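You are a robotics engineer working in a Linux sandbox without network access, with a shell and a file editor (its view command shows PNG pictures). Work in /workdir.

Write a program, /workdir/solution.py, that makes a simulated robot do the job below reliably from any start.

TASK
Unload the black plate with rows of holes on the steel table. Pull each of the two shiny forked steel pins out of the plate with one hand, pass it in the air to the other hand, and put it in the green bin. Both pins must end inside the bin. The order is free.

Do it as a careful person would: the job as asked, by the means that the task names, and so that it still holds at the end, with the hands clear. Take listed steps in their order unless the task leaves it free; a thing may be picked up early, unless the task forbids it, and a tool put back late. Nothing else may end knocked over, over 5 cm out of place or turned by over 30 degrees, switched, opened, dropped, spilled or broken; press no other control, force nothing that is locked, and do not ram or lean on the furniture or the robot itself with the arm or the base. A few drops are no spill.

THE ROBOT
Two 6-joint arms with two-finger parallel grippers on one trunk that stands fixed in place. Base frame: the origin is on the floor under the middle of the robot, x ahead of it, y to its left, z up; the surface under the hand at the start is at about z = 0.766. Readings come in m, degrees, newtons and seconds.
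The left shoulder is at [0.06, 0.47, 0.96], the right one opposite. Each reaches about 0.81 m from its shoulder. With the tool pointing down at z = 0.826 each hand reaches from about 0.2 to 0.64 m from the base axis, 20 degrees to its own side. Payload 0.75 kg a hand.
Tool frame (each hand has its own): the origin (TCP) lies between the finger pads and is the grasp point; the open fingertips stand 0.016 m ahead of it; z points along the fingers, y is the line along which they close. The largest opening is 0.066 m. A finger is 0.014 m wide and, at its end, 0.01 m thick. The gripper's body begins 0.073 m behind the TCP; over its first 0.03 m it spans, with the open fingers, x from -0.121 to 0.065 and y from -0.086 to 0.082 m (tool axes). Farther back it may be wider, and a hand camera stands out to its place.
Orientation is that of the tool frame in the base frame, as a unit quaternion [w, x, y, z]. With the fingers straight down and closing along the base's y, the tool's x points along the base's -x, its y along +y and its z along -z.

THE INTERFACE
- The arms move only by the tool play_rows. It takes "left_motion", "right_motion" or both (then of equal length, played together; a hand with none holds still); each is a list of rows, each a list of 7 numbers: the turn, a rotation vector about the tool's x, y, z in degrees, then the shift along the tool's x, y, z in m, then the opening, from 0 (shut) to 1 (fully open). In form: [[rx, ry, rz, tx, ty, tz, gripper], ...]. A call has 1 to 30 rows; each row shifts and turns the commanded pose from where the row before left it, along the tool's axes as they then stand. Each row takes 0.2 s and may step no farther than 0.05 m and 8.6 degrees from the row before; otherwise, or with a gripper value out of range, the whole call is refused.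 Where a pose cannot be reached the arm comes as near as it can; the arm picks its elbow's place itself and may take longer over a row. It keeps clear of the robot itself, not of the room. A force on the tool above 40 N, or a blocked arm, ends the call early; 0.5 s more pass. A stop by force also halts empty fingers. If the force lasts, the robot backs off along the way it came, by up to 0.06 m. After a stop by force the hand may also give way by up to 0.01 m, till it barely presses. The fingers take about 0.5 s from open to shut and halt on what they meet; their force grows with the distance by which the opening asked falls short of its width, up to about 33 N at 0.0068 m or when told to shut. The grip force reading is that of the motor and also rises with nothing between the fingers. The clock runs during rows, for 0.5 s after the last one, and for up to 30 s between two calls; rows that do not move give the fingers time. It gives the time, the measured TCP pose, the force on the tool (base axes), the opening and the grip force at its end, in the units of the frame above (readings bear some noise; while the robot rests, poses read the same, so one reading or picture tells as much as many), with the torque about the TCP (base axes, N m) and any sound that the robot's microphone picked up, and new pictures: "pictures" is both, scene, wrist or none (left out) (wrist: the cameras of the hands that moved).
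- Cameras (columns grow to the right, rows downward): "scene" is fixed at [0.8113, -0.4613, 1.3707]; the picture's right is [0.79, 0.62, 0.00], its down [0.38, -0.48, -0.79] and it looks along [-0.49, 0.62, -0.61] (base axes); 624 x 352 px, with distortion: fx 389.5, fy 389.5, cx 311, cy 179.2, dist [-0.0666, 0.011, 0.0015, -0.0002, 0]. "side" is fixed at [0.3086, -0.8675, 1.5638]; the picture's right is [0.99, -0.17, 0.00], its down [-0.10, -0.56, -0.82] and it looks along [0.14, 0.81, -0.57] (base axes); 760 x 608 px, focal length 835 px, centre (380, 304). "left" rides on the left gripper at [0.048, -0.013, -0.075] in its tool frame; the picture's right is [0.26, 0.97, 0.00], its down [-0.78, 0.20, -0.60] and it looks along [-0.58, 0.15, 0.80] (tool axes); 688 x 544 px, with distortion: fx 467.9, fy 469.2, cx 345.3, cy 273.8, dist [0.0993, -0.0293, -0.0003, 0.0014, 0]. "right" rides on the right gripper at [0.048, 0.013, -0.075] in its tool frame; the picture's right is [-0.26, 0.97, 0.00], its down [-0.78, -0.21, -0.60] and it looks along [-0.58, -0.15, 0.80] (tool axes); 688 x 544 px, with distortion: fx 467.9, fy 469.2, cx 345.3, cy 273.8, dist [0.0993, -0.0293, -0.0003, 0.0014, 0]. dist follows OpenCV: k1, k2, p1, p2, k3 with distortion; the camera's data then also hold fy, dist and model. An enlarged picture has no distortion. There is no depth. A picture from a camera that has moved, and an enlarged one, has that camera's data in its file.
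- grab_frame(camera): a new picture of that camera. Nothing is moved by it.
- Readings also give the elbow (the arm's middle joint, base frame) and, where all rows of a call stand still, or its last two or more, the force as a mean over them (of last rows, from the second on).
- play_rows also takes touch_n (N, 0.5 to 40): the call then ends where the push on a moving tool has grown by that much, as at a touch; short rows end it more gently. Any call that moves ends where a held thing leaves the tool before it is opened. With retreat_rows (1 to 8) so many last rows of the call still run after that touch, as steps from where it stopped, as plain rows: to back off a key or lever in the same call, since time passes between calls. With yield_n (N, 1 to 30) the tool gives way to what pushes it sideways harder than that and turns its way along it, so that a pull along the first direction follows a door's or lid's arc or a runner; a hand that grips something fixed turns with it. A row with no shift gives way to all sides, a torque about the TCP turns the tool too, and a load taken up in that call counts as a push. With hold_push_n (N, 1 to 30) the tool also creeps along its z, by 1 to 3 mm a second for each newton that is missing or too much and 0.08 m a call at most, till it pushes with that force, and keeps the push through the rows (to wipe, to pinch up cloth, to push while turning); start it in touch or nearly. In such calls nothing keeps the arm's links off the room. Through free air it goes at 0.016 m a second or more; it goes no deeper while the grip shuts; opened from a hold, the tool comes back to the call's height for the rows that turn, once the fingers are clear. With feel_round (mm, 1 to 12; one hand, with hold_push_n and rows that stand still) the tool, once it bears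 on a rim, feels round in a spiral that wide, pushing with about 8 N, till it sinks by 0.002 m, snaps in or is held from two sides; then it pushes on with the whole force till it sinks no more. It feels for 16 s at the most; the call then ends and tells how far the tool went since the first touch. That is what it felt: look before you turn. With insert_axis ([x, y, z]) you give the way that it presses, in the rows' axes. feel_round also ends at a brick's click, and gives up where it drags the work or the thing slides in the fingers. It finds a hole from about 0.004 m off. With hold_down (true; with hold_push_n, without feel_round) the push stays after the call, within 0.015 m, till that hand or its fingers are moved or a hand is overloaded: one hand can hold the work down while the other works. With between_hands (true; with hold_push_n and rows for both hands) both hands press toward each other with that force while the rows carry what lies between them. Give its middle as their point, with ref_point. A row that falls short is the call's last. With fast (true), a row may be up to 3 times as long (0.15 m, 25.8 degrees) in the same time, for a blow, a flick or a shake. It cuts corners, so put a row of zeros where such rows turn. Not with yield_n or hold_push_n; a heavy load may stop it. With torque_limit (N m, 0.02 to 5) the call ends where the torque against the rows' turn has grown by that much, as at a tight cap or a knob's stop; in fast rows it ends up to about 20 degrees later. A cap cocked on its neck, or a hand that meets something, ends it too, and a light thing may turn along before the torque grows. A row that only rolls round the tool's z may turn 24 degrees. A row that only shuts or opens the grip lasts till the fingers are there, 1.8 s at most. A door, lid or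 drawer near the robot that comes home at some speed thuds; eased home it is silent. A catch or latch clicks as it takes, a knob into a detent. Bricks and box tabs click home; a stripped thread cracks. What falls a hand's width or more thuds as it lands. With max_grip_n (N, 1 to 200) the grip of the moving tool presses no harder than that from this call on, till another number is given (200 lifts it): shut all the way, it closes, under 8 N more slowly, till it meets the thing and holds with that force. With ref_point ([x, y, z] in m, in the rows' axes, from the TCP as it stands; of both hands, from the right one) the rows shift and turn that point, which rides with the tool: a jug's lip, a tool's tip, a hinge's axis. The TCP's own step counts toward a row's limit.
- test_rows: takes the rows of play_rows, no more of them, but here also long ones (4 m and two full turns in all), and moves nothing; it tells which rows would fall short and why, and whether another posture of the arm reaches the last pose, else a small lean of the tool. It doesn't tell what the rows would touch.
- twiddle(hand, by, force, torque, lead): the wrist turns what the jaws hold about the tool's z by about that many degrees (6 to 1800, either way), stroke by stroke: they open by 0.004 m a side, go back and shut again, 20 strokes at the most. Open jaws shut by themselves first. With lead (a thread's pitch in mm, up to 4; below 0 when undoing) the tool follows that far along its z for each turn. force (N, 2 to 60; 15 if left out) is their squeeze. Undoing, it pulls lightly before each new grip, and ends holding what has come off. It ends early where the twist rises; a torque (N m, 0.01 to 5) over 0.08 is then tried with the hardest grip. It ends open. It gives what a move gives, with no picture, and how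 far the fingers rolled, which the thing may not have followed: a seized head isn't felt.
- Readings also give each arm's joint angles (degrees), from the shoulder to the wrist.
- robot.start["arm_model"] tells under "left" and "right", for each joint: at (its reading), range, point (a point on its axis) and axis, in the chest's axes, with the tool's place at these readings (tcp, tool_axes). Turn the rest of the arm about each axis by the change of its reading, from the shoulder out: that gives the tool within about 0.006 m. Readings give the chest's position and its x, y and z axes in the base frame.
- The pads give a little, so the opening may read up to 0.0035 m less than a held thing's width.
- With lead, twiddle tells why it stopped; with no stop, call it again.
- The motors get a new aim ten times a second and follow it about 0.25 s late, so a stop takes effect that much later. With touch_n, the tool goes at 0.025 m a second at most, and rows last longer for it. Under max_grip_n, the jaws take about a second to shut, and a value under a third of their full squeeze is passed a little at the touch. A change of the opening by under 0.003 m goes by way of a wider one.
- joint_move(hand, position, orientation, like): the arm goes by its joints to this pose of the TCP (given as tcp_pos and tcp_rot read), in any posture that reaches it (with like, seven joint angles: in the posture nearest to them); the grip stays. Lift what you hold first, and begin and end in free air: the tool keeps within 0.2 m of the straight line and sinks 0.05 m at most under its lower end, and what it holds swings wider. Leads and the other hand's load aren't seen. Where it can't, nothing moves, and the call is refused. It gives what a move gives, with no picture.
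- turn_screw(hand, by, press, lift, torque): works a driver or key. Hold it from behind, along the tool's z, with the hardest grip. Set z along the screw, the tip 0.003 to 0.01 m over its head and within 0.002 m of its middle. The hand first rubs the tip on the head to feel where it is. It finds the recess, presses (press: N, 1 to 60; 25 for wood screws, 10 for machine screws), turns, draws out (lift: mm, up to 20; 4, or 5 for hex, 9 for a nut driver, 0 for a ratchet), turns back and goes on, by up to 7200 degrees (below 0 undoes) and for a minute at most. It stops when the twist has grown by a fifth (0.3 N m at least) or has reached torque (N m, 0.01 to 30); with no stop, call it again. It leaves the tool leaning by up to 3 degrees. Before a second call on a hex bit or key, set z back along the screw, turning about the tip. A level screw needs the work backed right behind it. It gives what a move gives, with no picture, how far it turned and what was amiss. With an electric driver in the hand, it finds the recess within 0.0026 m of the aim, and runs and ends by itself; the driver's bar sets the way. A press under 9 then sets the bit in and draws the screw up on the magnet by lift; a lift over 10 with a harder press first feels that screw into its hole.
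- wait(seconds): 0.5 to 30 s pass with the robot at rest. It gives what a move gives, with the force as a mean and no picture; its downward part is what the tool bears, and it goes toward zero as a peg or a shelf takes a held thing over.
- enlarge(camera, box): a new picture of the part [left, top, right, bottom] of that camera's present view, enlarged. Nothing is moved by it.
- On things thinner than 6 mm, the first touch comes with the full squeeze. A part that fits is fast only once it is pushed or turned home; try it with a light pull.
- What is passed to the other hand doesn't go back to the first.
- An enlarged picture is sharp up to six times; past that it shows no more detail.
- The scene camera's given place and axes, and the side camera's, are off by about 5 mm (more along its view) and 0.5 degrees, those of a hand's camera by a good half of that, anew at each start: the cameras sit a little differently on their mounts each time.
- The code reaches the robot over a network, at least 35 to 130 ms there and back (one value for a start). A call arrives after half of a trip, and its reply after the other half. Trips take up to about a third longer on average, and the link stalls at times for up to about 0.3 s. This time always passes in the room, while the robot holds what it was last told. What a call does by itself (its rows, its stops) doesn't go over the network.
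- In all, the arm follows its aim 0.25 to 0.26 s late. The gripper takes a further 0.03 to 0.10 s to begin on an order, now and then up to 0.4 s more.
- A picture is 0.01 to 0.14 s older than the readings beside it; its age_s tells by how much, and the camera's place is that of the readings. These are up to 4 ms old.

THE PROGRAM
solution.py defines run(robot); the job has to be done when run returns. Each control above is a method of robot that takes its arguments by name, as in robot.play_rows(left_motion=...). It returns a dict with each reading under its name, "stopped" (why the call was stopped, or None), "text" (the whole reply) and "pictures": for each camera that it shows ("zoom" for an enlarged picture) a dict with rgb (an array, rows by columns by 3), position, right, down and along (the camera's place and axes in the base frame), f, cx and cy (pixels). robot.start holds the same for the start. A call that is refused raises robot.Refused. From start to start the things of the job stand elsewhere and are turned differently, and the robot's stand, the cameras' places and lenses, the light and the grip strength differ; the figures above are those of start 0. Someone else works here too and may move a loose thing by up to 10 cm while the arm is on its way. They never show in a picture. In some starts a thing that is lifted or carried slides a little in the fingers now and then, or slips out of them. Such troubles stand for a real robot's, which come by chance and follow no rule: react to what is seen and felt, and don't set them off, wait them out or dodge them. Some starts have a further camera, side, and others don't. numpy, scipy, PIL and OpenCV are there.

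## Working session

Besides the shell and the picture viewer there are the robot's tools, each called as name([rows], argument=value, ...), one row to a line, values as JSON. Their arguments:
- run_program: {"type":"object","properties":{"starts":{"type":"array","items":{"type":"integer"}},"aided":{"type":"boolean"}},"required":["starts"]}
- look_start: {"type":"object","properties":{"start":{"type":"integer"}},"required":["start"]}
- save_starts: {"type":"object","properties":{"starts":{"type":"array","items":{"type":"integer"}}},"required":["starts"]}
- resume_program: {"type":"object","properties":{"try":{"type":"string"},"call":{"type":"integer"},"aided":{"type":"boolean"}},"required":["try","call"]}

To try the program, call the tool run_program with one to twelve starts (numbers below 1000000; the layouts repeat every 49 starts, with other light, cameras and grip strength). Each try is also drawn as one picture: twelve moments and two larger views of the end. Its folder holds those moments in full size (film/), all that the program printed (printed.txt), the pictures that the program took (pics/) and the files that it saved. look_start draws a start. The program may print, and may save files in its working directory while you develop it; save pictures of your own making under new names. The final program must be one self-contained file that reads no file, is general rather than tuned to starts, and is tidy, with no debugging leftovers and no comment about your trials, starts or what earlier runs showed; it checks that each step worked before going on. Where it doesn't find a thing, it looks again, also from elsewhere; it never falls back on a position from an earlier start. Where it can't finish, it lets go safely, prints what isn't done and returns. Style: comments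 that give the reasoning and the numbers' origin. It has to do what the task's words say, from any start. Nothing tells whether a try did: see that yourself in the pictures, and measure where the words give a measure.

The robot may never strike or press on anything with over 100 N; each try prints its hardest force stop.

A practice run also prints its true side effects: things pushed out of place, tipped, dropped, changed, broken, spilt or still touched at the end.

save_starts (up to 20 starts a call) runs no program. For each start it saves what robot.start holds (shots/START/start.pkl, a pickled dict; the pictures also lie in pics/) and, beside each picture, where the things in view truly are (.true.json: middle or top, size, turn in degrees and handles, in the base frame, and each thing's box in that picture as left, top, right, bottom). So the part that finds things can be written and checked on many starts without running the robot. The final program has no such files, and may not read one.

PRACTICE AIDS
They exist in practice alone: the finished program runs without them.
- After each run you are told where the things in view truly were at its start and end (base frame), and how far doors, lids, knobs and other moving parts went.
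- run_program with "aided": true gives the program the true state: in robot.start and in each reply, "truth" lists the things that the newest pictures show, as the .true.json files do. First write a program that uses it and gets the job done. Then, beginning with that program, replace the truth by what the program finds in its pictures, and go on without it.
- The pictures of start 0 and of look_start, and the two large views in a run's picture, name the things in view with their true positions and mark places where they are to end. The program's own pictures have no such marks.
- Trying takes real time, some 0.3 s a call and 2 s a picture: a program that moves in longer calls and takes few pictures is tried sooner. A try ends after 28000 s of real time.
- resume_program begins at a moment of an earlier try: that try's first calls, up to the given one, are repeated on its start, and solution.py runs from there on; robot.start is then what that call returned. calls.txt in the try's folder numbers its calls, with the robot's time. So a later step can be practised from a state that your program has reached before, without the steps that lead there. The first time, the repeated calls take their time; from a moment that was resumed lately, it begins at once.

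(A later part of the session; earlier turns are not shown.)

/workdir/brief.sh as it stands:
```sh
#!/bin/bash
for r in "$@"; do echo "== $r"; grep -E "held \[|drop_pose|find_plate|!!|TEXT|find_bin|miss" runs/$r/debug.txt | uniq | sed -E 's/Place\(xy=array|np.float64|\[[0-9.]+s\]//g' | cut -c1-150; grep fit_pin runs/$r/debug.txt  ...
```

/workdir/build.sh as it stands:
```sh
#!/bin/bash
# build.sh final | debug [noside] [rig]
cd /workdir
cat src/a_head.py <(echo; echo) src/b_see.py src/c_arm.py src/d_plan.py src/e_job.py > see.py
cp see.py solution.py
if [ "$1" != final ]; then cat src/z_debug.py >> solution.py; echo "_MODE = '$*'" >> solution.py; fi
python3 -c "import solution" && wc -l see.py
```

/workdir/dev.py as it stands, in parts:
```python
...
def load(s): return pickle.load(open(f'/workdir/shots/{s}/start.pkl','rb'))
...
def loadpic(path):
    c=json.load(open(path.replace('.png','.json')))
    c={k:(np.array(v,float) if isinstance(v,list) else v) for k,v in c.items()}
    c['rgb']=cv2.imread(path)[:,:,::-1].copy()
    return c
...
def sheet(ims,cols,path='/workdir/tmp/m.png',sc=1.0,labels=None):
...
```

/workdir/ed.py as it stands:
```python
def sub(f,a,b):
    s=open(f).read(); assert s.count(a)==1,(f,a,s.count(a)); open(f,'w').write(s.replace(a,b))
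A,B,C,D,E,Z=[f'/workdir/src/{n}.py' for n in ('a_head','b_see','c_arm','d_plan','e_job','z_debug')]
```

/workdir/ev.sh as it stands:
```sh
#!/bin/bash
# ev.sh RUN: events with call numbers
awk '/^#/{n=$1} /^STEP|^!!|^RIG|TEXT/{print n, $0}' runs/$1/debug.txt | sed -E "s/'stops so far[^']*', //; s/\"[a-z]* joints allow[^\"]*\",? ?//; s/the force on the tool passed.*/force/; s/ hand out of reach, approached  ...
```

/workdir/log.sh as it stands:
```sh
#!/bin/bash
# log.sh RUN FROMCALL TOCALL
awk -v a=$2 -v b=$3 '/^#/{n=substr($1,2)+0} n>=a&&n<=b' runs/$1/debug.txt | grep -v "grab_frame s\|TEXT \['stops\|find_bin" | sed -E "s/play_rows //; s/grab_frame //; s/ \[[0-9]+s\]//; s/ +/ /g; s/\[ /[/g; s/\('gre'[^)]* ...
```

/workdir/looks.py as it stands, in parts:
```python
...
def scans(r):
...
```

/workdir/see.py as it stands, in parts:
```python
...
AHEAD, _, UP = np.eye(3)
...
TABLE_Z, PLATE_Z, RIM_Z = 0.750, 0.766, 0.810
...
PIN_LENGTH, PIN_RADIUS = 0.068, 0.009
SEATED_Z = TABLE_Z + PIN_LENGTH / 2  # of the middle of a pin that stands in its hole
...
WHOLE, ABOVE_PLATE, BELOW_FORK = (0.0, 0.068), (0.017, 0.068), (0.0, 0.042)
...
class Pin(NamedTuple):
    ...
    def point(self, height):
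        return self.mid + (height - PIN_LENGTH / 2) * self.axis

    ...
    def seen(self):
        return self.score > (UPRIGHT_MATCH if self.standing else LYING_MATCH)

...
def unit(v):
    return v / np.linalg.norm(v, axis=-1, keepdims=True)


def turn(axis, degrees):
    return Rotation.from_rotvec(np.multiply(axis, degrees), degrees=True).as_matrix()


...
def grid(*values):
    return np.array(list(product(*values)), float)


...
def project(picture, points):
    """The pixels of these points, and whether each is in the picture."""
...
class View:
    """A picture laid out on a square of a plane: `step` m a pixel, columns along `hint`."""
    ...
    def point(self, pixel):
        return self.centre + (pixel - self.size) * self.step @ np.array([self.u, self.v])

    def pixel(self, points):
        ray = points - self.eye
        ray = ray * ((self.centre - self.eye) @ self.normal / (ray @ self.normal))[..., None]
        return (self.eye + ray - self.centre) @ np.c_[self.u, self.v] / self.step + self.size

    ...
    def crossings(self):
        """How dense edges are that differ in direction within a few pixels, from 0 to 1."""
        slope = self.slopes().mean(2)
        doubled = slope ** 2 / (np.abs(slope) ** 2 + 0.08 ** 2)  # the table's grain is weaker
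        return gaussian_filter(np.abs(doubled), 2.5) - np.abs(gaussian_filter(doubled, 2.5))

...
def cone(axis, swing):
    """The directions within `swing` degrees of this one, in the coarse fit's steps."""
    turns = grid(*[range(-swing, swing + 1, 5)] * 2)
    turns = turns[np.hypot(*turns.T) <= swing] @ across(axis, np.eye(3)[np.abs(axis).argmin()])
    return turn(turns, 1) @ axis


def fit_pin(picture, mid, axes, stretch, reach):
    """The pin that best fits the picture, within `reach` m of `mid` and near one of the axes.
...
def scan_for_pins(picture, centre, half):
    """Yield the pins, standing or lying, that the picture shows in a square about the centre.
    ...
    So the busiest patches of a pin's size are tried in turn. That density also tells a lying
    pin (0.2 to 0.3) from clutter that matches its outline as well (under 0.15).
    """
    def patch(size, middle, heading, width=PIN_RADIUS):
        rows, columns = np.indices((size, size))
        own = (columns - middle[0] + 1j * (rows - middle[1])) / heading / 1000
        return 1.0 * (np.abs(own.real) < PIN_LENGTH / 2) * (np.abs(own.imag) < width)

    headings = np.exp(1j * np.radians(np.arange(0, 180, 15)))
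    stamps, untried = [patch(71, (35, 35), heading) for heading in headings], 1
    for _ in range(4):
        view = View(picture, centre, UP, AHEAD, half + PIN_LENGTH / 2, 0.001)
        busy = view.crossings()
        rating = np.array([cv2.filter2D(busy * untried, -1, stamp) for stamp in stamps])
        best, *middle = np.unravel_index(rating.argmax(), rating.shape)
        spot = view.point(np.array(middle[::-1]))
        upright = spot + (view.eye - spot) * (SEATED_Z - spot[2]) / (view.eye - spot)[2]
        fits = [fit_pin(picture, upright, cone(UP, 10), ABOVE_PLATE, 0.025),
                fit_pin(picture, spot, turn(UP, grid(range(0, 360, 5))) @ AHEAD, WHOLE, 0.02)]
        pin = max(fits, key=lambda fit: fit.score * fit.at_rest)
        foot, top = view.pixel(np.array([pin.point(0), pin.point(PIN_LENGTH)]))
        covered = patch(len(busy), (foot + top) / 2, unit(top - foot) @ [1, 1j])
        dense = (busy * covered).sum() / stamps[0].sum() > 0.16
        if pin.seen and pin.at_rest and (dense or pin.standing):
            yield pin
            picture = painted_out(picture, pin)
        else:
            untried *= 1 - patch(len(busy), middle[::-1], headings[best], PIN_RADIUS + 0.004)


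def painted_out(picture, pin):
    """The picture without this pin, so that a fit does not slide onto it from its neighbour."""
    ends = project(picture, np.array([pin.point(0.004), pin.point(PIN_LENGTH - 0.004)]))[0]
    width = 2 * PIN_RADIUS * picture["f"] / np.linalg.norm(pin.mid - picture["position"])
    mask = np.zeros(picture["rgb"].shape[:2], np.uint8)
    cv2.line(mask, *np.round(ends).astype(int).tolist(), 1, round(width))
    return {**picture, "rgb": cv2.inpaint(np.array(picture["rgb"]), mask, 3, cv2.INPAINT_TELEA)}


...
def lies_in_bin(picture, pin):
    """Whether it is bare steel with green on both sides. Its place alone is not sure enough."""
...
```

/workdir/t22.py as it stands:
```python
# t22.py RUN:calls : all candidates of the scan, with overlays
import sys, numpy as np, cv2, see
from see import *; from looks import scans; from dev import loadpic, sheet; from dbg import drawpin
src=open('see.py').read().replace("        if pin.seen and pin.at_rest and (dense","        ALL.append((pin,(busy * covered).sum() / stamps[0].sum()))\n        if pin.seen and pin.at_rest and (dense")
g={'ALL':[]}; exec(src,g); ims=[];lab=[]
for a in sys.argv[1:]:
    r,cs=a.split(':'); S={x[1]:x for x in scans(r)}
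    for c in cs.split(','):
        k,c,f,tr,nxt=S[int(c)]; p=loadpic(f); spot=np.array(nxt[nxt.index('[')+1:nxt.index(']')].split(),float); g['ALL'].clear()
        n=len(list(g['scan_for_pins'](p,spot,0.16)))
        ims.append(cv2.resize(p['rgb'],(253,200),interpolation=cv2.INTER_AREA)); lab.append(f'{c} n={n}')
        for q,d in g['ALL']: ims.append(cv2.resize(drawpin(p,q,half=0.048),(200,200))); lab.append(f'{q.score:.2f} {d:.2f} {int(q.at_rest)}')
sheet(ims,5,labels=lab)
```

View /workdir/tmp/m.png

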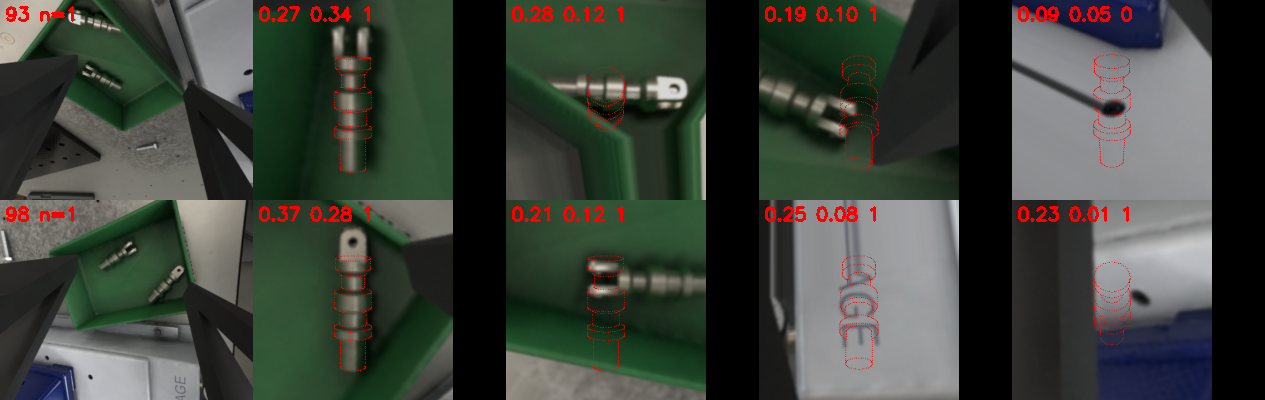

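```bash
cd /workdir; cp see.py see_old.py; python3 - <<'E'
from ed import *
sub(B,'''        dense = (busy * covered).sum() / stamps[0].sum() > 0.16
        if pin.seen and pin.at_rest and (dense or pin.standing):
            yield pin
''','''        found = pin.seen and pin.at_rest and (pin.standing or (busy * covered).sum() > dense)
        if not found:  # in the bin it may mirror so much green that it has no outline
            pin = Pin(spot, np.array([headings[best].real, headings[best].imag, 0]))
            found = rating.max() > dense and lies_in_bin(picture, pin)
        if found:
            yield pin
''')
sub(B,'''    stamps, untried = [patch(71, (35, 35), heading) for heading in headings], 1
''','''    stamps = [patch(71, (35, 35), heading) for heading in headings]
    dense, untried = 0.16 * stamps[0].sum(), 1
''')
E
./build.sh debug; awk 'length>100' src/[a-e]*.py; cat > t36.py <<'E'
# in-bin counts, new code against the logged ones and the truth
import glob,re,sys,numpy as np,cv2
from see import *; from looks import scans; from dev import loadpic; from multiprocessing import Pool
cv2.setNumThreads(1)
def one(j):
    r,c,f,tr,spot=j; p=loadpic(f)
    P=[q for q in scan_for_pins(p,spot,.16) if lies_in_bin(p,q)]
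    T=[t for t in tr if t[0]=='bur' and .7615<t[1][2]<.772]
    return r,c,len(T),[(round(q.score,2),round(1000*min([np.linalg.norm((q.mid-t[1])[:2]) for t in T]+[1]))) for q in P]
J=[]
for r in sorted(sum([glob.glob(f'runs/{x}*') for x in sys.argv[1:]],[])):
    for k,c,f,tr,nxt in scans(r[5:]):
        if nxt.startswith('scan') and 'left' in f:
            spot=np.array(nxt[nxt.index('[')+1:nxt.index(']')].split(),float)
            if any(t[0]=='bur' and .7615<t[1][2]<.772 and np.linalg.norm((spot-t[1])[:2])<.1 for t in tr): J.append((r[5:],c,f,tr,spot))
with Pool(2) as P: R=P.map(one,J)
print(len(R),sum(r[2]==len(r[3]) for r in R))
for r in R:
    if r[2]!=len(r[3]) or any(s==0 or d>30 for s,d in r[3]): print(r)
E
time python3 t36.py 019 021 023 | sed 's/np.float64//g'
```

```text
1209 see.py
46 45
('019_start42', 53, 1, [(0.0, 6)])
('021_start3250', 94, 2, [((0.48), 6), (0.0, 5)])
('021_start3250', 96, 2, [((0.44), 3), (0.0, 9)])
('023_start45', 93, 2, [(0.0, 15), ((0.27), 6)])
('023_start47', 93, 2, [((0.27), 10), (0.0, 4)])
('023_start47', 95, 2, [((0.3), 9), (0.0, 17)])
('023_start47', 98, 2, [((0.37), 7), (0.0, 11)])
('023_start47', 100, 2, [((0.33), 0)])
real	8m47.341s
user	15m59.186s
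sys	0m18.437s
```

```bash
cd /workdir; cat > t37.py <<'E'
# false "in the bin" patches: pictures of the empty bin
import glob,json,numpy as np,cv2,see
from see import *; from dev import loadpic,sheet; from multiprocessing import Pool
cv2.setNumThreads(1)
see.fit_pin=lambda p,m,*a:Pin(m,UP,0.)
def truth(s):
    for f in glob.glob(f'shots/{s}/pics/*.true.json'):
        T=json.load(open(f)); T=T if isinstance(T,list) else T.get('things',T)
        for t in T:
            if 'parts bin' in t['name']: return t['centre'][:2]
J=[(f'shots/{s}/pics/000_{c}.png',truth(s)) for s in range(69) for c in('left','right')]
for r in glob.glob('runs/019*')+glob.glob('runs/02[013]*'):
    b=truth(int(r.split('start')[1])%49)
    J+=[(f,b) for f in sorted(glob.glob(r+'/pics/*_left.png'))[1:2]+sorted(glob.glob(r+'/pics/*_right.png'))[1:3]]
def one(j):
    f,b=j
    if b is None: return []
    p=loadpic(f); c=np.array([*b,PLATE_Z])
    if not project(p,c)[1]: return []
    return [None]+[(f,q.mid,project(p,q.mid)[0]) for q in see.scan_for_pins(p,c,.16)]
with Pool(2) as P: R=P.map(one,J)
H=[x for r in R for x in r if x]; print(sum(bool(r) for r in R),len(H))
ims=[]
for f,m,px in H[:12]:
    im=loadpic(f)['rgb'].copy(); cv2.circle(im,tuple(int(x) for x in px),30,(255,0,0),2); ims.append(cv2.resize(im,(320,253),interpolation=cv2.INTER_AREA)); print(f,m.round(3))
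if ims: sheet(ims,4)
E
time python3 t37.py
```

```text
92 0
real	2m5.178s
user	3m32.654s
sys	0m21.657s
```

```bash
cd /workdir; ./log.sh 023_start46 28 53 200 | cut -c1-200 | grep -v "^CHANGE"; grep -c thud runs/0*/debug.txt | grep -v ":0" | tr '\n' ' '; grep -h "drop_pose" runs/019*/debug.txt runs/02*/debug.txt | sed -E 's/.*pin z ([0-9.]+).*/\1/' | sort | tr '\n' ' '
```

```text
#28 r [.55 -.128 .852] gap .016 F [-2 1 -10] q [35 35 90 0 14 -4] 
STEP pass_over
#29 r [.392 -.032 .928] gap .016 F [10 15 -4] q [53 20 98 0 23 0] 
#30 right [([.555, .055, .784], -80.0, 0), ([.394, -.035, .91], -49.0, 3)]
 fit_pin .51 [.393 -.032 .909] ax [-.032 -.031 .999] moved [1 1 -1]
 note_held right [.012 . .015] [-.598 . -.802]
#31 l [.322 .08 .924] gap .066 F [-5 8 8] q [56 17 138 0 -54 -2] 
#32 l [.338 .055 .892] gap .066 F [-4 8 8] q [56 26 131 0 -57 -2] 
#33 left [([.555, .055, .784], -80.0, 0), ([.392, -.035, .912], -49.0, 3)]
 fit_pin .58 [.4 -.034 .905] ax [.029 -.063 .998] moved [7 -2 -4]
#34 l [.381 -.009 .889] gap .066 F [-8 11 4] q [56 34 113 0 -47 -1] 
#35 left [([.555, .055, .784], -80.0, 0), ([.392, -.035, .913], -49.0, 3)]
 fit_pin .62 [.397 -.033 .909] ax [.029 -.062 .998] moved [-2 1 3]
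#36 l [.396 -.03 .891] gap .066 F [-8 12 5] q [56 36 107 0 -43 -1] 
#37 left [([.555, .055, .784], -80.0, 0), ([.391, -.035, .914], -49.0, 3)]
 fit_pin .50 [.397 -.033 .91 ] ax [.031 -.053 .998] moved [-1 0 1]
 side_grip [.396 -.032 .892 80. . .207] miss [.1 -1.2 .6] ease [1.]
#38 l [.397 -.031 .891] gap .0165 F [-6 10 6] q [56 37 106 0 -43 -1] 
 note_held left [-.019 . -.002] [-.994 . -.109]
#39 r [.389 -.033 .932] gap .0501 F [-1 -1 -6] q [53 19 98 0 24 0] 
#40 r [.361 -.069 .995] gap .0501 F [12 13 -1] q [53 6 104 0 31 0] 
STEP put_in_bin
#41 r [.241 -.239 .992] gap .0501 F [9 14 0] q [52 -10 114 0 77 0] 
#42 l [.361 .003 .895] gap .0165 F [-11 18 -3] q [57 38 66 0 67 0] 
 drop_pose [.415 .227 .794 9.139 -23.277 85.117] ease [.994] pin z .788
#45 l [.413 .227 .864] gap .0165 F [11 -12 -5] q [46 22 103 -30 56 -55] 
#46 left [([.555, .055, .784], -80.0, 0), ([.404, .205, .858], 12.0, 106)]
#49 l [.416 .229 .8 ] gap .0165 F [3 -3 6] q [45 29 107 -36 46 -46] 
#50 l [.416 .229 .8 ] gap .0354 F [-1 2 -1] q [45 29 107 -36 46 -46] 
 TEXT ['heard: thud']
#51 l [.41 .234 .862] gap .0354 F [-2 1 -9] q [45 21 105 -30 56 -55] 
STEP track_down
#52 l [.335 .218 .923] gap .0354 F [7 -7 -6] q [50 10 106 -16 68 13] 
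#53 l [.335 .218 .923] gap .0661 F [0 0 1] q [50 10 106 -16 68 13] 
runs/008_start0/debug.txt:1 runs/009_start12/debug.txt:1 runs/009_start6/debug.txt:1 runs/010_start24/debug.txt:2 runs/010_start26/debug.txt:1 runs/011_start16/debug.txt:2 runs/012_start1/debug.txt:1 runs/012_start2/debug.txt:2 runs/012_start4/debug.txt:1 runs/014_start1/debug.txt:1 runs/014_start12/debug.txt:1 runs/014_start4/debug.txt:2 runs/016_start12/debug.txt:1 runs/016_start20/debug.txt:1 runs/016_start4/debug.txt:1 runs/017_start35/debug.txt:2 runs/018_start39/debug.txt:1 runs/019_start42/debug.txt:1 runs/019_start77/debug.txt:1 runs/019_start88/debug.txt:1 runs/021_start3250/debug.txt:1 runs/021_start6642/debug.txt:1 runs/023_start2117/debug.txt:1 runs/023_start46/debug.txt:1 runs/023_start47/debug.txt:1 0.786 0.786 0.787 0.787 0.787 0.787 0.787 0.788 0.788 0.788 0.788 0.788 0.788 0.788 0.788 0.788 0.788 0.788 0.789 0.789 0.789 0.789 0.789 0.789 0.789 0.789 0.790 0.790 0.790 0.790 0.791 0.791 0.792 0.792 0.796 0.807 0.808 0.809 0.809 
```

```bash
cd /workdir; ./build.sh debug noside rig; rm -rf src_v4; cp -r src src_v4
```

```text
1209 see.py
```

run_program(starts=[52,55,58,60,64,70], aided=true)

```text
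start 52: the program ran to its end; ended at 559 s after 159 calls; force stops 0; side effects: none; picture: runs/024_start52/film.png
truly, at the start (base frame, m): burred steel pin middle [0.555, 0.005, 0.784], turned -80.0 degrees; green parts bin middle [0.502, 0.171, 0.78], turned -69.0 degrees; burred steel pin middle [0.555, -0.18, 0.784], turned -65.0 degrees; bolt middle [0.673, 0.18, 0.759], turned -90.0 degrees; blue bench buffer middle [0.538, 0.5, 0.94], slid to 0.0 (shut 0.0, open 0.018)
truly, at the end (base frame, m): burred steel pin middle [0.46, 0.166, 0.763], turned -15.0 degrees; green parts bin middle [0.502, 0.171, 0.78], turned -69.0 degrees; burred steel pin middle [0.5, 0.178, 0.763], turned 160.0 degrees; cream regulator knob middle [0.23, 0.461, 0.785], turned to 135.0 degrees (shut 0.0, open 270.0); black air knob middle [0.241, 0.518, 0.783], turned to 0.0 degrees (shut 0.0, open 90.0); blue bench buffer middle [0.538, 0.5, 0.94], slid to 0.0 (shut 0.0, open 0.018)
truly, parts that move: blue bench buffer slides from 0 (shut) to 18 (open) mm: 0 at the start, 0 to 0 on the way, 0 at the end; cream regulator knob turns from 0 (shut) to 270 (open) degrees: 135 at the start, 135 to 135 on the way, 135 at the end; black air knob turns from 0 (shut) to 90 (open) degrees: 0 at the start, 0 to 0 on the way, 0 at the end; buffer switch turns from 0 (shut) to 45 (open) degrees: 0 at the start, 0 to 0 on the way, 0 at the end
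Setback: the right hand missed the pin or lost it.
Setback: the right hand missed the pin or lost it.
Both pins lie in the bin.
calls 159 t 559.4 trac pickR !Dropped trac pickR lay_R trac pickR pass put_ trac trac pickR !Dropped trac pickR pass put_ trac

start 55: the program ran to its end; ended at 475 s after 151 calls; force stops 1, the hardest at 40 N; side effects: none; picture: runs/024_start55/film.png
truly, at the start (base frame, m): burred steel pin middle [0.555, 0.055, 0.784], turned -80.0 degrees; green parts bin middle [0.459, 0.184, 0.78], turned -90.0 degrees; burred steel pin middle [0.555, -0.13, 0.784], turned -65.0 degrees; bolt middle [0.593, 0.23, 0.759], turned -90.0 degrees
truly, at the end (base frame, m): burred steel pin middle [0.39, 0.188, 0.763], turned 175.0 degrees; green parts bin middle [0.459, 0.184, 0.78], turned -90.0 degrees; burred steel pin middle [0.449, 0.205, 0.763], turned -1.0 degrees; bolt middle [0.593, 0.23, 0.759], turned -90.0 degrees
truly, parts that move: blue bench buffer slides from 0 (shut) to 18 (open) mm: 0 at the start, 0 to 0 on the way, 0 at the end; buffer switch turns from 0 (shut) to 45 (open) degrees: 0 at the start, 0 to 0 on the way, 0 at the end
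Setback: the right hand missed the pin or lost it.
Setback: the right arm was stopped.
Both pins lie in the bin.
calls 151 t 474.6 trac pickR !Dropped trac pickR lay_R trac pickR pass put_ trac trac pickR !Blocked trac pickR pass put_ trac

start 58: the program ran to its end; ended at 845 s after 145 calls; force stops 0; side effects: none; picture: runs/024_start58/film.png
truly, at the start (base frame, m): burred steel pin middle [0.555, 0.005, 0.784], turned -80.0 degrees; green parts bin middle [0.377, 0.202, 0.78], turned -93.0 degrees; burred steel pin middle [0.555, -0.18, 0.784], turned -65.0 degrees; bolt middle [0.519, 0.18, 0.759], turned -90.0 degrees; cream regulator knob middle [0.229, 0.461, 0.785], turned to 135.0 degrees (shut 0.0, open 270.0); blue bench buffer middle [0.538, 0.5, 0.94], slid to 0.0 (shut 0.0, open 0.018)
truly, at the end (base frame, m): burred steel pin middle [0.677, 0.079, 0.759], turned 43.0 degrees; green parts bin middle [0.377, 0.202, 0.78], turned -93.0 degrees; burred steel pin middle [0.369, 0.206, 0.763], turned -33.0 degrees; cream regulator knob middle [0.229, 0.461, 0.785], turned to 135.0 degrees (shut 0.0, open 270.0); black air knob middle [0.241, 0.518, 0.783], turned to 0.0 degrees (shut 0.0, open 90.0); bolt middle [0.519, 0.18, 0.759], turned -90.0 degrees; blue bench buffer middle [0.538, 0.5, 0.94], slid to 0.0 (shut 0.0, open 0.018)
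truly, parts that move: cream regulator knob turns from 0 (shut) to 270 (open) degrees: 135 at the start, 135 to 135 on the way, 135 at the end; blue bench buffer slides from 0 (shut) to 18 (open) mm: 0 at the start, 0 to 0 on the way, 0 at the end; black air knob turns from 0 (shut) to 90 (open) degrees: 0 at the start, 0 to 0 on the way, 0 at the end; buffer wheel spindle turns from 0 (shut) to 360 (open) degrees: -0 at the start, -0 to -0 on the way, -0 at the end; buffer switch turns from 0 (shut) to 45 (open) degrees: 0 at the start, 0 to 0 on the way, 0 at the end; tablet wake key slides from 0 (shut) to 2 (open) mm: -0 at the start, -0 to -0 on the way, -0 at the end
Setback: the right hand missed the pin or lost it.
Setback: the right hand missed the pin or lost it.
Setback: the pin was seen neither in the bin nor within reach.
Not done: 1 of the two pins did not arrive in the bin.
calls 145 t 845.2 trac pickR !Dropped trac pickR pass put_ trac trac pickR !Dropped trac !Lost

start 60: the program ran to its end; ended at 1078 s after 198 calls; force stops 0; side effects: none; picture: runs/024_start60/film.png
truly, at the start (base frame, m): burred steel pin middle [0.555, 0.005, 0.784], turned -80.0 degrees; green parts bin middle [0.345, 0.15, 0.78], turned 114.0 degrees; burred steel pin middle [0.555, -0.18, 0.784], turned -65.0 degrees; bolt middle [0.501, 0.18, 0.759], turned -90.0 degrees; cream regulator knob middle [0.229, 0.461, 0.785], turned to 135.0 degrees (shut 0.0, open 270.0); blue bench buffer middle [0.538, 0.5, 0.94], slid to 0.0 (shut 0.0, open 0.018)
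truly, at the end (base frame, m): burred steel pin middle [0.377, 0.191, 0.763], turned -11.0 degrees; green parts bin middle [0.369, 0.216, 0.78], turned 116.0 degrees; burred steel pin middle [0.5, -0.251, 0.775], turned 110.0 degrees; cream regulator knob middle [0.229, 0.461, 0.785], turned to 135.0 degrees (shut 0.0, open 270.0); bolt middle [0.501, 0.18, 0.759], turned -90.0 degrees; black air knob middle [0.241, 0.518, 0.783], turned to 0.0 degrees (shut 0.0, open 90.0); blue bench buffer middle [0.538, 0.5, 0.94], slid to 0.0 (shut 0.0, open 0.018)
truly, parts that move: cream regulator knob turns from 0 (shut) to 270 (open) degrees: 135 at the start, 135 to 135 on the way, 135 at the end; blue bench buffer slides from 0 (shut) to 18 (open) mm: 0 at the start, 0 to 0 on the way, 0 at the end; black air knob turns from 0 (shut) to 90 (open) degrees: 0 at the start, 0 to 0 on the way, 0 at the end; buffer wheel spindle turns from 0 (shut) to 360 (open) degrees: -0 at the start, -0 to -0 on the way, -0 at the end; buffer switch turns from 0 (shut) to 45 (open) degrees: 0 at the start, 0 to 0 on the way, 0 at the end
Setback: the left hand missed the pin or lost it.
Setback: the pin was seen neither in the bin nor within reach.
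Setback: the right hand missed the pin or lost it.
Setback: the left hand lost sight of the pin.
Both pins lie in the bin.
calls 198 t 1078.0 trac pickR pass put_ !Dropped trac !Lost trac pickR !Dropped trac pickR lay_R trac pickR pass !Failed pass put_ trac trac

start 64: the program ran to its end; ended at 438 s after 132 calls; force stops 0; side effects: none; picture: runs/024_start64/film.png
truly, at the start (base frame, m): burred steel pin middle [0.555, 0.005, 0.784], turned -80.0 degrees; green parts bin middle [0.325, 0.191, 0.78], turned -14.0 degrees; burred steel pin middle [0.555, -0.18, 0.784], turned -65.0 degrees; bolt middle [0.506, 0.18, 0.759], turned -90.0 degrees
truly, at the end (base frame, m): burred steel pin middle [0.317, 0.205, 0.763], turned 122.0 degrees; green parts bin middle [0.325, 0.191, 0.78], turned -14.0 degrees; burred steel pin middle [0.319, 0.175, 0.763], turned 92.0 degrees; cream regulator knob middle [0.23, 0.461, 0.785], turned to 135.0 degrees (shut 0.0, open 270.0); bolt middle [0.506, 0.18, 0.759], turned -90.0 degrees; black air knob middle [0.241, 0.518, 0.783], turned to 0.0 degrees (shut 0.0, open 90.0); blue bench buffer middle [0.538, 0.5, 0.94], slid to 0.0 (shut 0.0, open 0.018)
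truly, parts that move: cream regulator knob turns from 0 (shut) to 270 (open) degrees: 135 at the start, 135 to 135 on the way, 135 at the end; black air knob turns from 0 (shut) to 90 (open) degrees: 0 at the start, 0 to 0 on the way, 0 at the end; blue bench buffer slides from 0 (shut) to 18 (open) mm: 0 at the start, 0 to 0 on the way, 0 at the end; buffer wheel spindle turns from 0 (shut) to 360 (open) degrees: -0 at the start, -0 to -0 on the way, -0 at the end; tablet wake key slides from 0 (shut) to 2 (open) mm: -0 at the start, -0 to -0 on the way, -0 at the end; tablet side key slides from 0 (shut) to 2 (open) mm: -0 at the start, -0 to -0 on the way, -0 at the end; tablet kickstand turns from 0 (shut) to 88 (open) degrees: 88 at the start, 88 to 88 on the way, 88 at the end; buffer switch turns from 0 (shut) to 45 (open) degrees: 0 at the start, 0 to 0 on the way, 0 at the end
Setback: the right hand missed the pin or lost it.
Setback: the right hand missed the pin or lost it.
Both pins lie in the bin.
calls 132 t 437.5 trac pickR !Dropped trac pickR pass put_ trac trac pickR !Dropped trac pickR pass put_ trac

start 70: the program ran to its end; ended at 1293 s after 205 calls; force stops 0; side effects: none; picture: runs/024_start70/film.png
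truly, at the start (base frame, m): burred steel pin middle [0.555, -0.045, 0.784], turned -80.0 degrees; green parts bin middle [0.361, 0.072, 0.78], turned -101.0 degrees; burred steel pin middle [0.555, -0.23, 0.784], turned -65.0 degrees; cream regulator knob middle [0.229, 0.411, 0.785], turned to 135.0 degrees (shut 0.0, open 270.0); blue bench buffer middle [0.538, 0.45, 0.94], slid to 0.0 (shut 0.0, open 0.018); bolt middle [0.668, 0.13, 0.759], turned -90.0 degrees; black air knob middle [0.241, 0.468, 0.783], turned to 0.0 degrees (shut 0.0, open 90.0)
truly, at the end (base frame, m): burred steel pin middle [0.624, -0.058, 0.759], turned 179.0 degrees; green parts bin middle [0.361, 0.079, 0.78], turned -99.0 degrees; burred steel pin middle [0.37, 0.077, 0.763], turned 8.0 degrees; cream regulator knob middle [0.229, 0.411, 0.785], turned to 135.0 degrees (shut 0.0, open 270.0); black air knob middle [0.241, 0.468, 0.783], turned to 0.0 degrees (shut 0.0, open 90.0); blue bench buffer middle [0.538, 0.45, 0.94], slid to 0.0 (shut 0.0, open 0.018); buffer wheel spindle middle [0.535, 0.531, 1.003], turned to -0.0 degrees (shut 0.0, open 360.0)
truly, parts that move: cream regulator knob turns from 0 (shut) to 270 (open) degrees: 135 at the start, 135 to 135 on the way, 135 at the end; blue bench buffer slides from 0 (shut) to 18 (open) mm: 0 at the start, 0 to 0 on the way, 0 at the end; black air knob turns from 0 (shut) to 90 (open) degrees: 0 at the start, 0 to 0 on the way, 0 at the end; buffer wheel spindle turns from 0 (shut) to 360 (open) degrees: -0 at the start, -0 to -0 on the way, -0 at the end; buffer switch turns from 0 (shut) to 45 (open) degrees: 0 at the start, 0 to 0 on the way, 0 at the end; tablet wake key slides from 0 (shut) to 2 (open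) mm: -0 at the start, -0 to -0 on the way, -0 at the end
Setback: the left hand missed the pin or lost it.
Setback: the left hand lost sight of the pin.
Setback: the right hand missed the pin or lost it.
Setback: the right hand lost sight of the pin.
Setback: the right hand has no room beside the pin.
Setback: the right hand has no room beside the pin.
Setback: the right hand has no room beside the pin.
Setback: the right hand has no room beside the pin.
Setback: the pin was seen neither in the bin nor within reach.
Not done: 1 of the two pins did not arrive in the bin.
calls 205 t 1292.7 trac pickR pass put_ !Dropped trac pickL !Failed trac pickL put_ trac trac pickR !Dropped trac pickR !Failed trac pickR !Failed trac pickR !Failed trac pickR !Failed trac pickR !Failed trac !Lost
```

```bash
cd /workdir; ./ev.sh 024_start60 | cut -c1-700; ./log.sh 024_start60 186 198 140 | grep -v "^#[0-9]* [lr] \["; ./log.sh 024_start60 36 75 140 | grep -v "^#[0-9]* [lr] \[" | grep -v "scan at" | awk '!s[substr($0,6)]++' | head -16; C=$(awk '/grab_frame/{c=substr($1,2)} /scan_for_pins/{l=c} END{print l}' runs/024_start60/debug.txt); python3 t22.py 024_start60:$C
```

```text
#12 track_down;#14 pick_up right ;#24 pass_over;#36 put_in_bin;#39 TEXT ['heard: thud, thud'];#40 RIG drop left [ 0.359 -0.02 0.887 38.08 -0.028 0.192];#40 Dropped the left hand missed the pin or lost it;#41 track_down;#77 Lost the pin was seen neither in the bin nor within reach;#78 track_down;#81 pick_up right ;#93 RIG drop right [ 0.556 0.003 0.842 42.661 -0.122 -0.72 ];#93 Dropped the right hand missed the pin or lost it;#95 track_down;#101 pick_up right ;#114 lay_down right;#120 track_down;#126 pick_up right ;#139 pass_over;#144 Failed the left hand lost sight of the pin;#145 pass_over;#158 put_in_bin;#167 track_down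;#170 track_down;
#187 left [([.377, .191, .763], -11.0, 91), ([.5, -.251, .775], 110.0, 91)]
 scan at [.479 .1 .766] []
#189 left [([.377, .191, .763], -11.0, 91), ([.5, -.251, .775], 110.0, 91)]
 scan at [.359 -.26 .766] []
 saw .28 [.508 -.303 .768] [1. -. -.1] 
 gp left [.489 -.283 .784 60. -10. -10. ] gap .061 worth -.00 miss [160 -144 -121]
 gp left [.503 -.284 .783 60. -10. -10. ] gap .060 worth -.00 miss [174 -144 -123]
 gp left [.476 -.282 .785 60. -10. -10. ] gap .061 worth -.00 miss [146 -143 -120]
#191 left [([.377, .191, .763], -11.0, 91), ([.5, -.251, .775], 110.0, 91)]
 scan at [.359 .22 .766] []
 saw .39 [.387 .181 .767] [-.1 -1. -. ] bin
 route 2 to [.491 -.004 .914 20. . -60. ]
#193 left [([.377, .191, .763], -11.0, 91), ([.5, -.251, .775], 110.0, 91)]
 scan at [.599 -.02 .766] []
#195 left [([.377, .191, .763], -11.0, 91), ([.5, -.251, .775], 110.0, 91)]
 scan at [.479 -.26 .766] []
 saw .37 [.501 -.274 .788] [-.9 -.4 -.1] 
 gp left [.479 -.255 .804 60. -15. -15. ] gap .068 worth -.00 miss [86 -148 -117]
 gp left [.466 -.26 .803 60. -15. -15. ] gap .068 worth -.00 miss [73 -153 -118]
 gp left [.492 -.251 .805 60. -15. -15. ] gap .067 worth -.00 miss [99 -144 -116]
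#197 left [([.377, .191, .763], -11.0, 91), ([.5, -.251, .775], 110.0, 91)]
 scan at [.479 .22 .766] []
 saw .51 [.384 .17 .759] [-.1 -1. . ] bin
 saw .30 [.384 .17 .76 ] [-.1 -1. . ] bin
STEP put_in_bin
 TEXT ['heard: thud, thud']
RIG drop left [.359 -.02 .887 38.08 -.028 .192]
!! raise Dropped the left hand missed the pin or lost it
STEP track_down
#44 left [([.555, .005, .784], -80.0, 0), ([.5, -.251, .775], 110.0, 91)]
 saw .58 [.555 -.002 .8 ] [-.1 . 1. ] 
 saw .52 [.5 -.32 .758] [-.3 .9 .4] 
 gp left [.491 -.292 .775 60. 10. -165. ] gap .046 worth -.00 miss [83 -255 -132]
 gp left [.487 -.28 .78 60. 10. -165. ] gap .045 worth -.00 miss [78 -243 -126]
 gp left [.493 -.304 .771 60. 5. -165. ] gap .044 worth -.00 miss [85 -268 -136]
 saw .66 [.552 -.006 .796] [-.1 . 1. ] 
 saw .57 [.559 -.007 .802] [-.1 . 1. ] 
 saw .40 [.502 -.321 .754] [-.4 .9 .3] 
 gp left [.49 -.293 .771 60. 5. -165. ] gap .043 worth -.00 miss [160 -150 -135]
 gp left [.488 -.281 .775 60. 10. -165. ] gap .045 worth -.00 miss [158 -138 -131]
```

View /workdir/tmp/m.png

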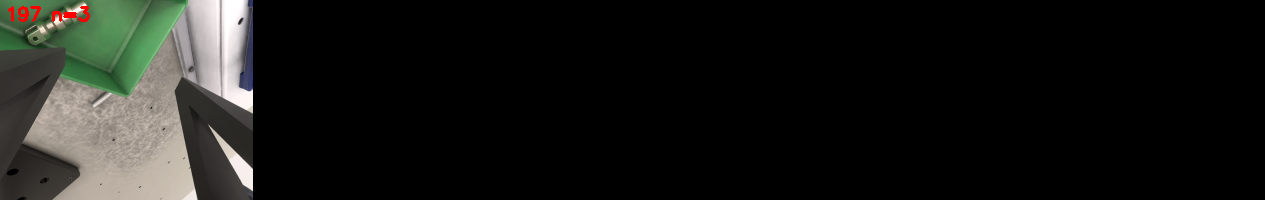

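```bash
cd /workdir; python3 - <<'E'
from ed import *
s=open(B).read(); i=s.index('    headings = np.exp(1j'); j=s.index('def painted_out')
s=s[:i]+'''    def footprint(pin, width=PIN_RADIUS):
        foot, top = view.pixel(np.array([pin.point(0), pin.point(PIN_LENGTH)]))
        return patch(len(busy), (foot + top) / 2, unit(top - foot), width)

    headings = turn(UP, grid(range(0, 360, 5))) @ AHEAD
    stamps = [patch(71, (35, 35), heading) for heading in headings[:36:3]]
    dense, untried, unclaimed = 0.16 * stamps[0].sum(), 1, 1
    for _ in range(4):
        view = View(picture, centre, UP, AHEAD, half + PIN_LENGTH / 2, 0.001)
        busy = view.crossings() * unclaimed
        rating = np.array([cv2.filter2D(busy * untried, -1, stamp) for stamp in stamps])
        best, row, column = np.unravel_index(rating.argmax(), rating.shape)
        spot = view.point(np.array([column, row]))
        guess = Pin(spot, headings[3 * best])
        upright = spot + (view.eye - spot) * (SEATED_Z - spot[2]) / (view.eye - spot)[2]
        fits = [fit_pin(picture, upright, cone(UP, 10), ABOVE_PLATE, 0.025),
                fit_pin(picture, spot, headings, WHOLE, 0.02)]
        pin = max(fits, key=lambda fit: fit.score * fit.at_rest)
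        found = pin.seen and pin.at_rest and (pin.standing or (busy * footprint(pin)).sum() > dense)
        if not found:  # in the bin it may mirror so much green that it has no outline
            pin, found = guess, rating.max() > dense and lies_in_bin(picture, guess)
        if found:
            yield pin
            picture = painted_out(picture, pin)
            unclaimed *= 1 - footprint(pin)  # what the paint leaves must not count as another pin
        else:
            untried *= 1 - footprint(guess, PIN_RADIUS + 0.004)


'''+s[j:]
open(B,'w').write(s)
sub(B,'''        own = (columns - middle[0] + 1j * (rows - middle[1])) / heading / 1000
''','''        own = (columns - middle[0] + 1j * (rows - middle[1])) / complex(*heading[:2]) / 1000
''')
E
./build.sh debug; awk 'length>100' src/[a-e]*.py; python3 - <<'E'
from see import *; from t23 import pic; from dev import loadpic
for p,c in [(pic('024_start60',197),[.479,.22]),(loadpic('runs/020_start8805/pics/117_left.png'),[.314,.115]),(loadpic('runs/020_start8805/pics/120_left.png'),[.314,.115]),(loadpic('runs/020_start8805/pics/124_left.png'),[.314,.115])]:
    print([(round(float(q.score),2),q.mid.round(3).tolist(),bool(lies_in_bin(p,q))) for q in scan_for_pins(p,np.r_[c,PLATE_Z],.16)])
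E
./ev.sh 024_start70 | tr ';' '\n' | tail -22 | head -9 | tr '\n' ';'; echo; N=$(grep -n "RIG drop right" runs/024_start70/debug.txt | cut -d: -f1); tail -n +$N runs/024_start70/debug.txt | grep "ground_pose right\|fit_pin\|saw\|raise\|STEP" | sed -E 's/ \[[0-9]+s\]//; s/ +/ /g; s/miss.*//; s/ground_pose right/gp/; s/([^0-9])0\./\1./g' | head -36
```

```text
1212 see.py
[(0.51, [0.384, 0.17, 0.759], True)]
[(0.39, [0.263, 0.093, 0.762], True), (0.36, [0.281, 0.1, 0.761], True)]
[(0.3, [0.29, 0.1, 0.765], True), (0.0, [0.27, 0.097, 0.766], True)]
[(0.0, [0.272, 0.084, 0.766], True), (0.28, [0.278, 0.104, 0.749], True)]
#82 track_down;#86 pick_up right ;#98 RIG drop right [ 0.558 -0.049 0.859 42.694 0.108 1.925];#98 Dropped the right hand missed the pin or lost it;#100 track_down;#118 pick_up right ;#122 Failed the right hand lost sight of the pin;#123 track_down;#129 pick_up right ;
!! raise Dropped the right hand 
STEP track_down
 saw .25 [ .638 -.039 .746] [ . -1. -.2] 
 gp [ .636 -.084 .76 45. -40. 140. ] gap .040 worth -.01 
 gp [ .623 -.054 .771 40. -5. -20. ] gap .055 worth .00 
 gp [ .623 -.067 .768 40. -5. -20. ] gap .056 worth .01 
 gp [ .622 -.044 .773 45. -10. -25. ] gap .053 worth -.00 
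 saw .39 [ .626 -.047 .759] [-. -1. -.] 
 gp [ .614 -.076 .785 30. -5. 155. ] gap .054 worth .05 
 gp [ .613 -.063 .782 40. -10. -15. ] gap .057 worth .29 
 gp [ .613 -.076 .781 40. -10. -15. ] gap .057 worth .33 
 gp [ .614 -.049 .783 40. -10. -15. ] gap .057 worth .17 
 fit_pin .24 [ .634 -.043 .752] ax [ .005 -.991 -.131] moved [ 8 4 -7]
 saw .26 [ .631 -.036 .753] [ . -1. -.1] 
 gp [ .627 -.069 .778 25. -20. 140. ] gap .045 worth -.00 
 gp [ .616 -.05 .778 40. -5. -15. ] gap .058 worth .08 
 gp [ .618 -.066 .776 40. -10. -20. ] gap .056 worth .16 
 gp [ .617 -.04 .777 45. -10. -15. ] gap .057 worth .03 
 fit_pin .27 [ .632 -.045 .753] ax [-. -.993 -.118] moved [ 2 -9 -1]
STEP pick_up right 
 gp [ .619 -.075 .775 40. -10. -20. ] gap .055 worth .17 
 fit_pin .15 [ .652 -.065 .745] ax [-.27 -.961 .059] moved [ 20 -21 -8]
!! raise Failed the right hand lost sight of the pin
STEP track_down
 saw .29 [ .63 -.045 .755] [-. -1. -.1] 
 gp [ .62 -.077 .782 30. -10. 140. ] gap .046 worth -.00 
 gp [ .616 -.063 .777 45. -10. -15. ] gap .057 worth .01 
 gp [ .617 -.075 .778 40. -10. -15. ] gap .057 worth .03 
 gp [ .616 -.049 .778 45. -10. -15. ] gap .057 worth .07 
 fit_pin .26 [ .635 -.043 .75 ] ax [ .026 -.99 -.14 ] moved [ 5 3 -5]
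STEP pick_up right 
 gp [ .618 -.045 .775 45. -5. -15. ] gap .058 worth .01 
!! raise Failed the right hand has no room beside the pin
STEP track_down
 saw .29 [ .636 -.04 .747] [ .1 -1. -.2] 
 gp [ .632 -.083 .767 40. -30. 135. ] gap .042 worth -.01 
```

```bash
cd /workdir; ./build.sh final; rm -rf src_v4; cp -r src src_v4; time timeout 570 python3 t36.py 023 024 | sed 's/np.float64//g'
```

```text
1212 see.py
31 30
('023_start45', 93, 2, [(0.0, 15), ((0.25), 6)])
('023_start47', 93, 2, [((0.27), 10), (0.0, 4)])
('023_start47', 95, 2, [((0.3), 9), (0.0, 17)])
('023_start47', 98, 2, [((0.37), 7), (0.0, 11)])
('023_start47', 100, 2, [((0.33), 0)])
real	5m8.931s
user	9m41.472s
sys	0m16.508s
```

```bash
cd /workdir; sed -n '/^def scan_for_pins/,/^    headings/p; /^def lies_in_bin/,/^def find_bin/p' solution.py; sed -n '/    def survey/,/room.plate is None/p; /    def withdraw/,$p' solution.py
```

```text
def scan_for_pins(picture, centre, half):
    """Yield the pins, standing or lying, that the picture shows in a square about the centre.

    Turned steel is dense in edges that cross, while the plate and the bin have straight ones.
    So the busiest patches of a pin's size are tried in turn. That density also tells a lying
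    pin (0.2 to 0.3) from clutter that matches its outline as well (under 0.15).
    """
    def patch(size, middle, heading, width=PIN_RADIUS):
        rows, columns = np.indices((size, size))
        own = (columns - middle[0] + 1j * (rows - middle[1])) / complex(*heading[:2]) / 1000
        return 1.0 * (np.abs(own.real) < PIN_LENGTH / 2) * (np.abs(own.imag) < width)

    def footprint(pin, width=PIN_RADIUS):
        foot, top = view.pixel(np.array([pin.point(0), pin.point(PIN_LENGTH)]))
        return patch(len(busy), (foot + top) / 2, unit(top - foot), width)

    headings = turn(UP, grid(range(0, 360, 5))) @ AHEAD
def lies_in_bin(picture, pin):
    """Whether it is bare steel with green on both sides. Its place alone is not sure enough."""
    half = PIN_PROFILE[-1, 0] / 2  # without the prongs, between which the floor shows
    view = View(picture, pin.point(half), UP, pin.axis, 2 * half, 0.002)
    # The share of green in strips along it, out to beyond a pin that lies against it.
    green = (bin_evidence(view) > 0)[:, view.size // 2:-view.size // 2].mean(1)
    beside = min(green[:view.size].max(), green[view.size:].max())
    return not pin.standing and green[view.size] < 0.35 and beside > 0.4


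def find_bin(sightings, known=None):
    def survey(self):
        """Find the plate, the bin and the two pins, with the arms out of the cameras' way."""
        room = self.room
        for arm in self.arms:
            raised = shifted(arm.aim, 0.05 * UP)  # a hand may begin right over the buffer's wheel
            with suppress(Blocked):
                arm.move(raised, shifted(raised, -0.08 * AHEAD), PARK[arm.side])
        room.plate = (find_plate(self.fixed_pictures())
                      or find_plate([*self.fixed_pictures(), self.left.look(), self.right.look()]))
        if room.plate is None:
    def withdraw(self):
        """Lay down the pin if a hand still holds it, and take both hands clear."""
        for _ in range(4):  # a move that is stopped is taken up again
            with suppress(Failed):
                self.back_out()
                if not self.let_go():
                    for arm in self.arms:
                        self.park(arm)
                    return

    def unload(self):
        """Get the pin in work into the bin, wherever it falls, and tell whether it got there."""
        before, self.setbacks = self.binned, 0
        for _ in range(30):  # it takes four steps, and up to five more after each slip
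            try:
                self.step()
            except Failed as failure:
                print(f"Setback: {failure}.")
                self.setbacks += 1
                if isinstance(failure, Dropped):
                    self.last_seen = failure.where
                if isinstance(failure, Lost) or self.setbacks > 8:
                    break
            if self.binned > before:
                return True
        self.withdraw()
        return False

    def unload_all(self):
        postponed = []
        while self.room.waiting:
            self.last_seen, self.stage = self.room.waiting.pop(0).mid, SEATED
            if not self.unload() and self.room.waiting:
                postponed.append((self.last_seen, self.stage))
        for self.last_seen, self.stage in postponed:  # there is more room with the other pin gone
            self.unload()
        self.withdraw()


def run(robot):
    job = Job(robot)
    try:
        job.survey()
        job.unload_all()
    except (Failed, robot.Refused) as failure:
        print(f"Stopped: {failure}.")
    if job.binned < 2:
        print(f"Not done: {2 - job.binned} of the two pins did not arrive in the bin.")
    else:
        print("Both pins lie in the bin.")
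```

```bash
cd /workdir; python3 - <<'E'
from ed import *
sub(B,'''    def patch(size, middle, heading, width=PIN_RADIUS):
''','''    def patch(size, middle, heading, width=PIN_RADIUS):
        """A mask of a pin's size, at 1 mm a pixel."""
''')
sub(B,'''    stamps = [patch(71, (35, 35), heading) for heading in headings[:36:3]]
''','''    coarse = turn(UP, grid(range(0, 180, 15))) @ AHEAD  # a patch is the same either way round
    stamps = [patch(71, (35, 35), heading) for heading in coarse]
''')
sub(B,"guess = Pin(spot, headings[3 * best])","guess = Pin(spot, coarse[best])")
E
./build.sh final; awk 'length>100' solution.py; rm -rf src_v4; cp -r src src_v4; python3 - <<'E'
from see import *; from dev import loadpic
p=loadpic('runs/020_start8805/pics/124_left.png')
print([(round(float(q.score),2),q.mid.round(3).tolist()) for q in scan_for_pins(p,np.r_[.314,.115,PLATE_Z],.16)])
import random; random.seed(); S=random.sample(range(12000,999999),40); seen=set(); out=[]
for s in S:
    if s%49 not in seen: seen.add(s%49); out.append(s)
print(out[:12],[s%49 for s in out[:12]])
E
md5sum solution.py
```

```text
1214 see.py
[(0.0, [0.272, 0.084, 0.766]), (0.28, [0.278, 0.104, 0.749])]
[181946, 403140, 20675, 113743, 679256, 994244, 979828, 97129, 348822, 376379, 437859, 857832] [9, 17, 46, 14, 18, 34, 24, 11, 40, 10, 44, 38]
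26a7e9551215888bad7ccf9101b47b4d  solution.py
```

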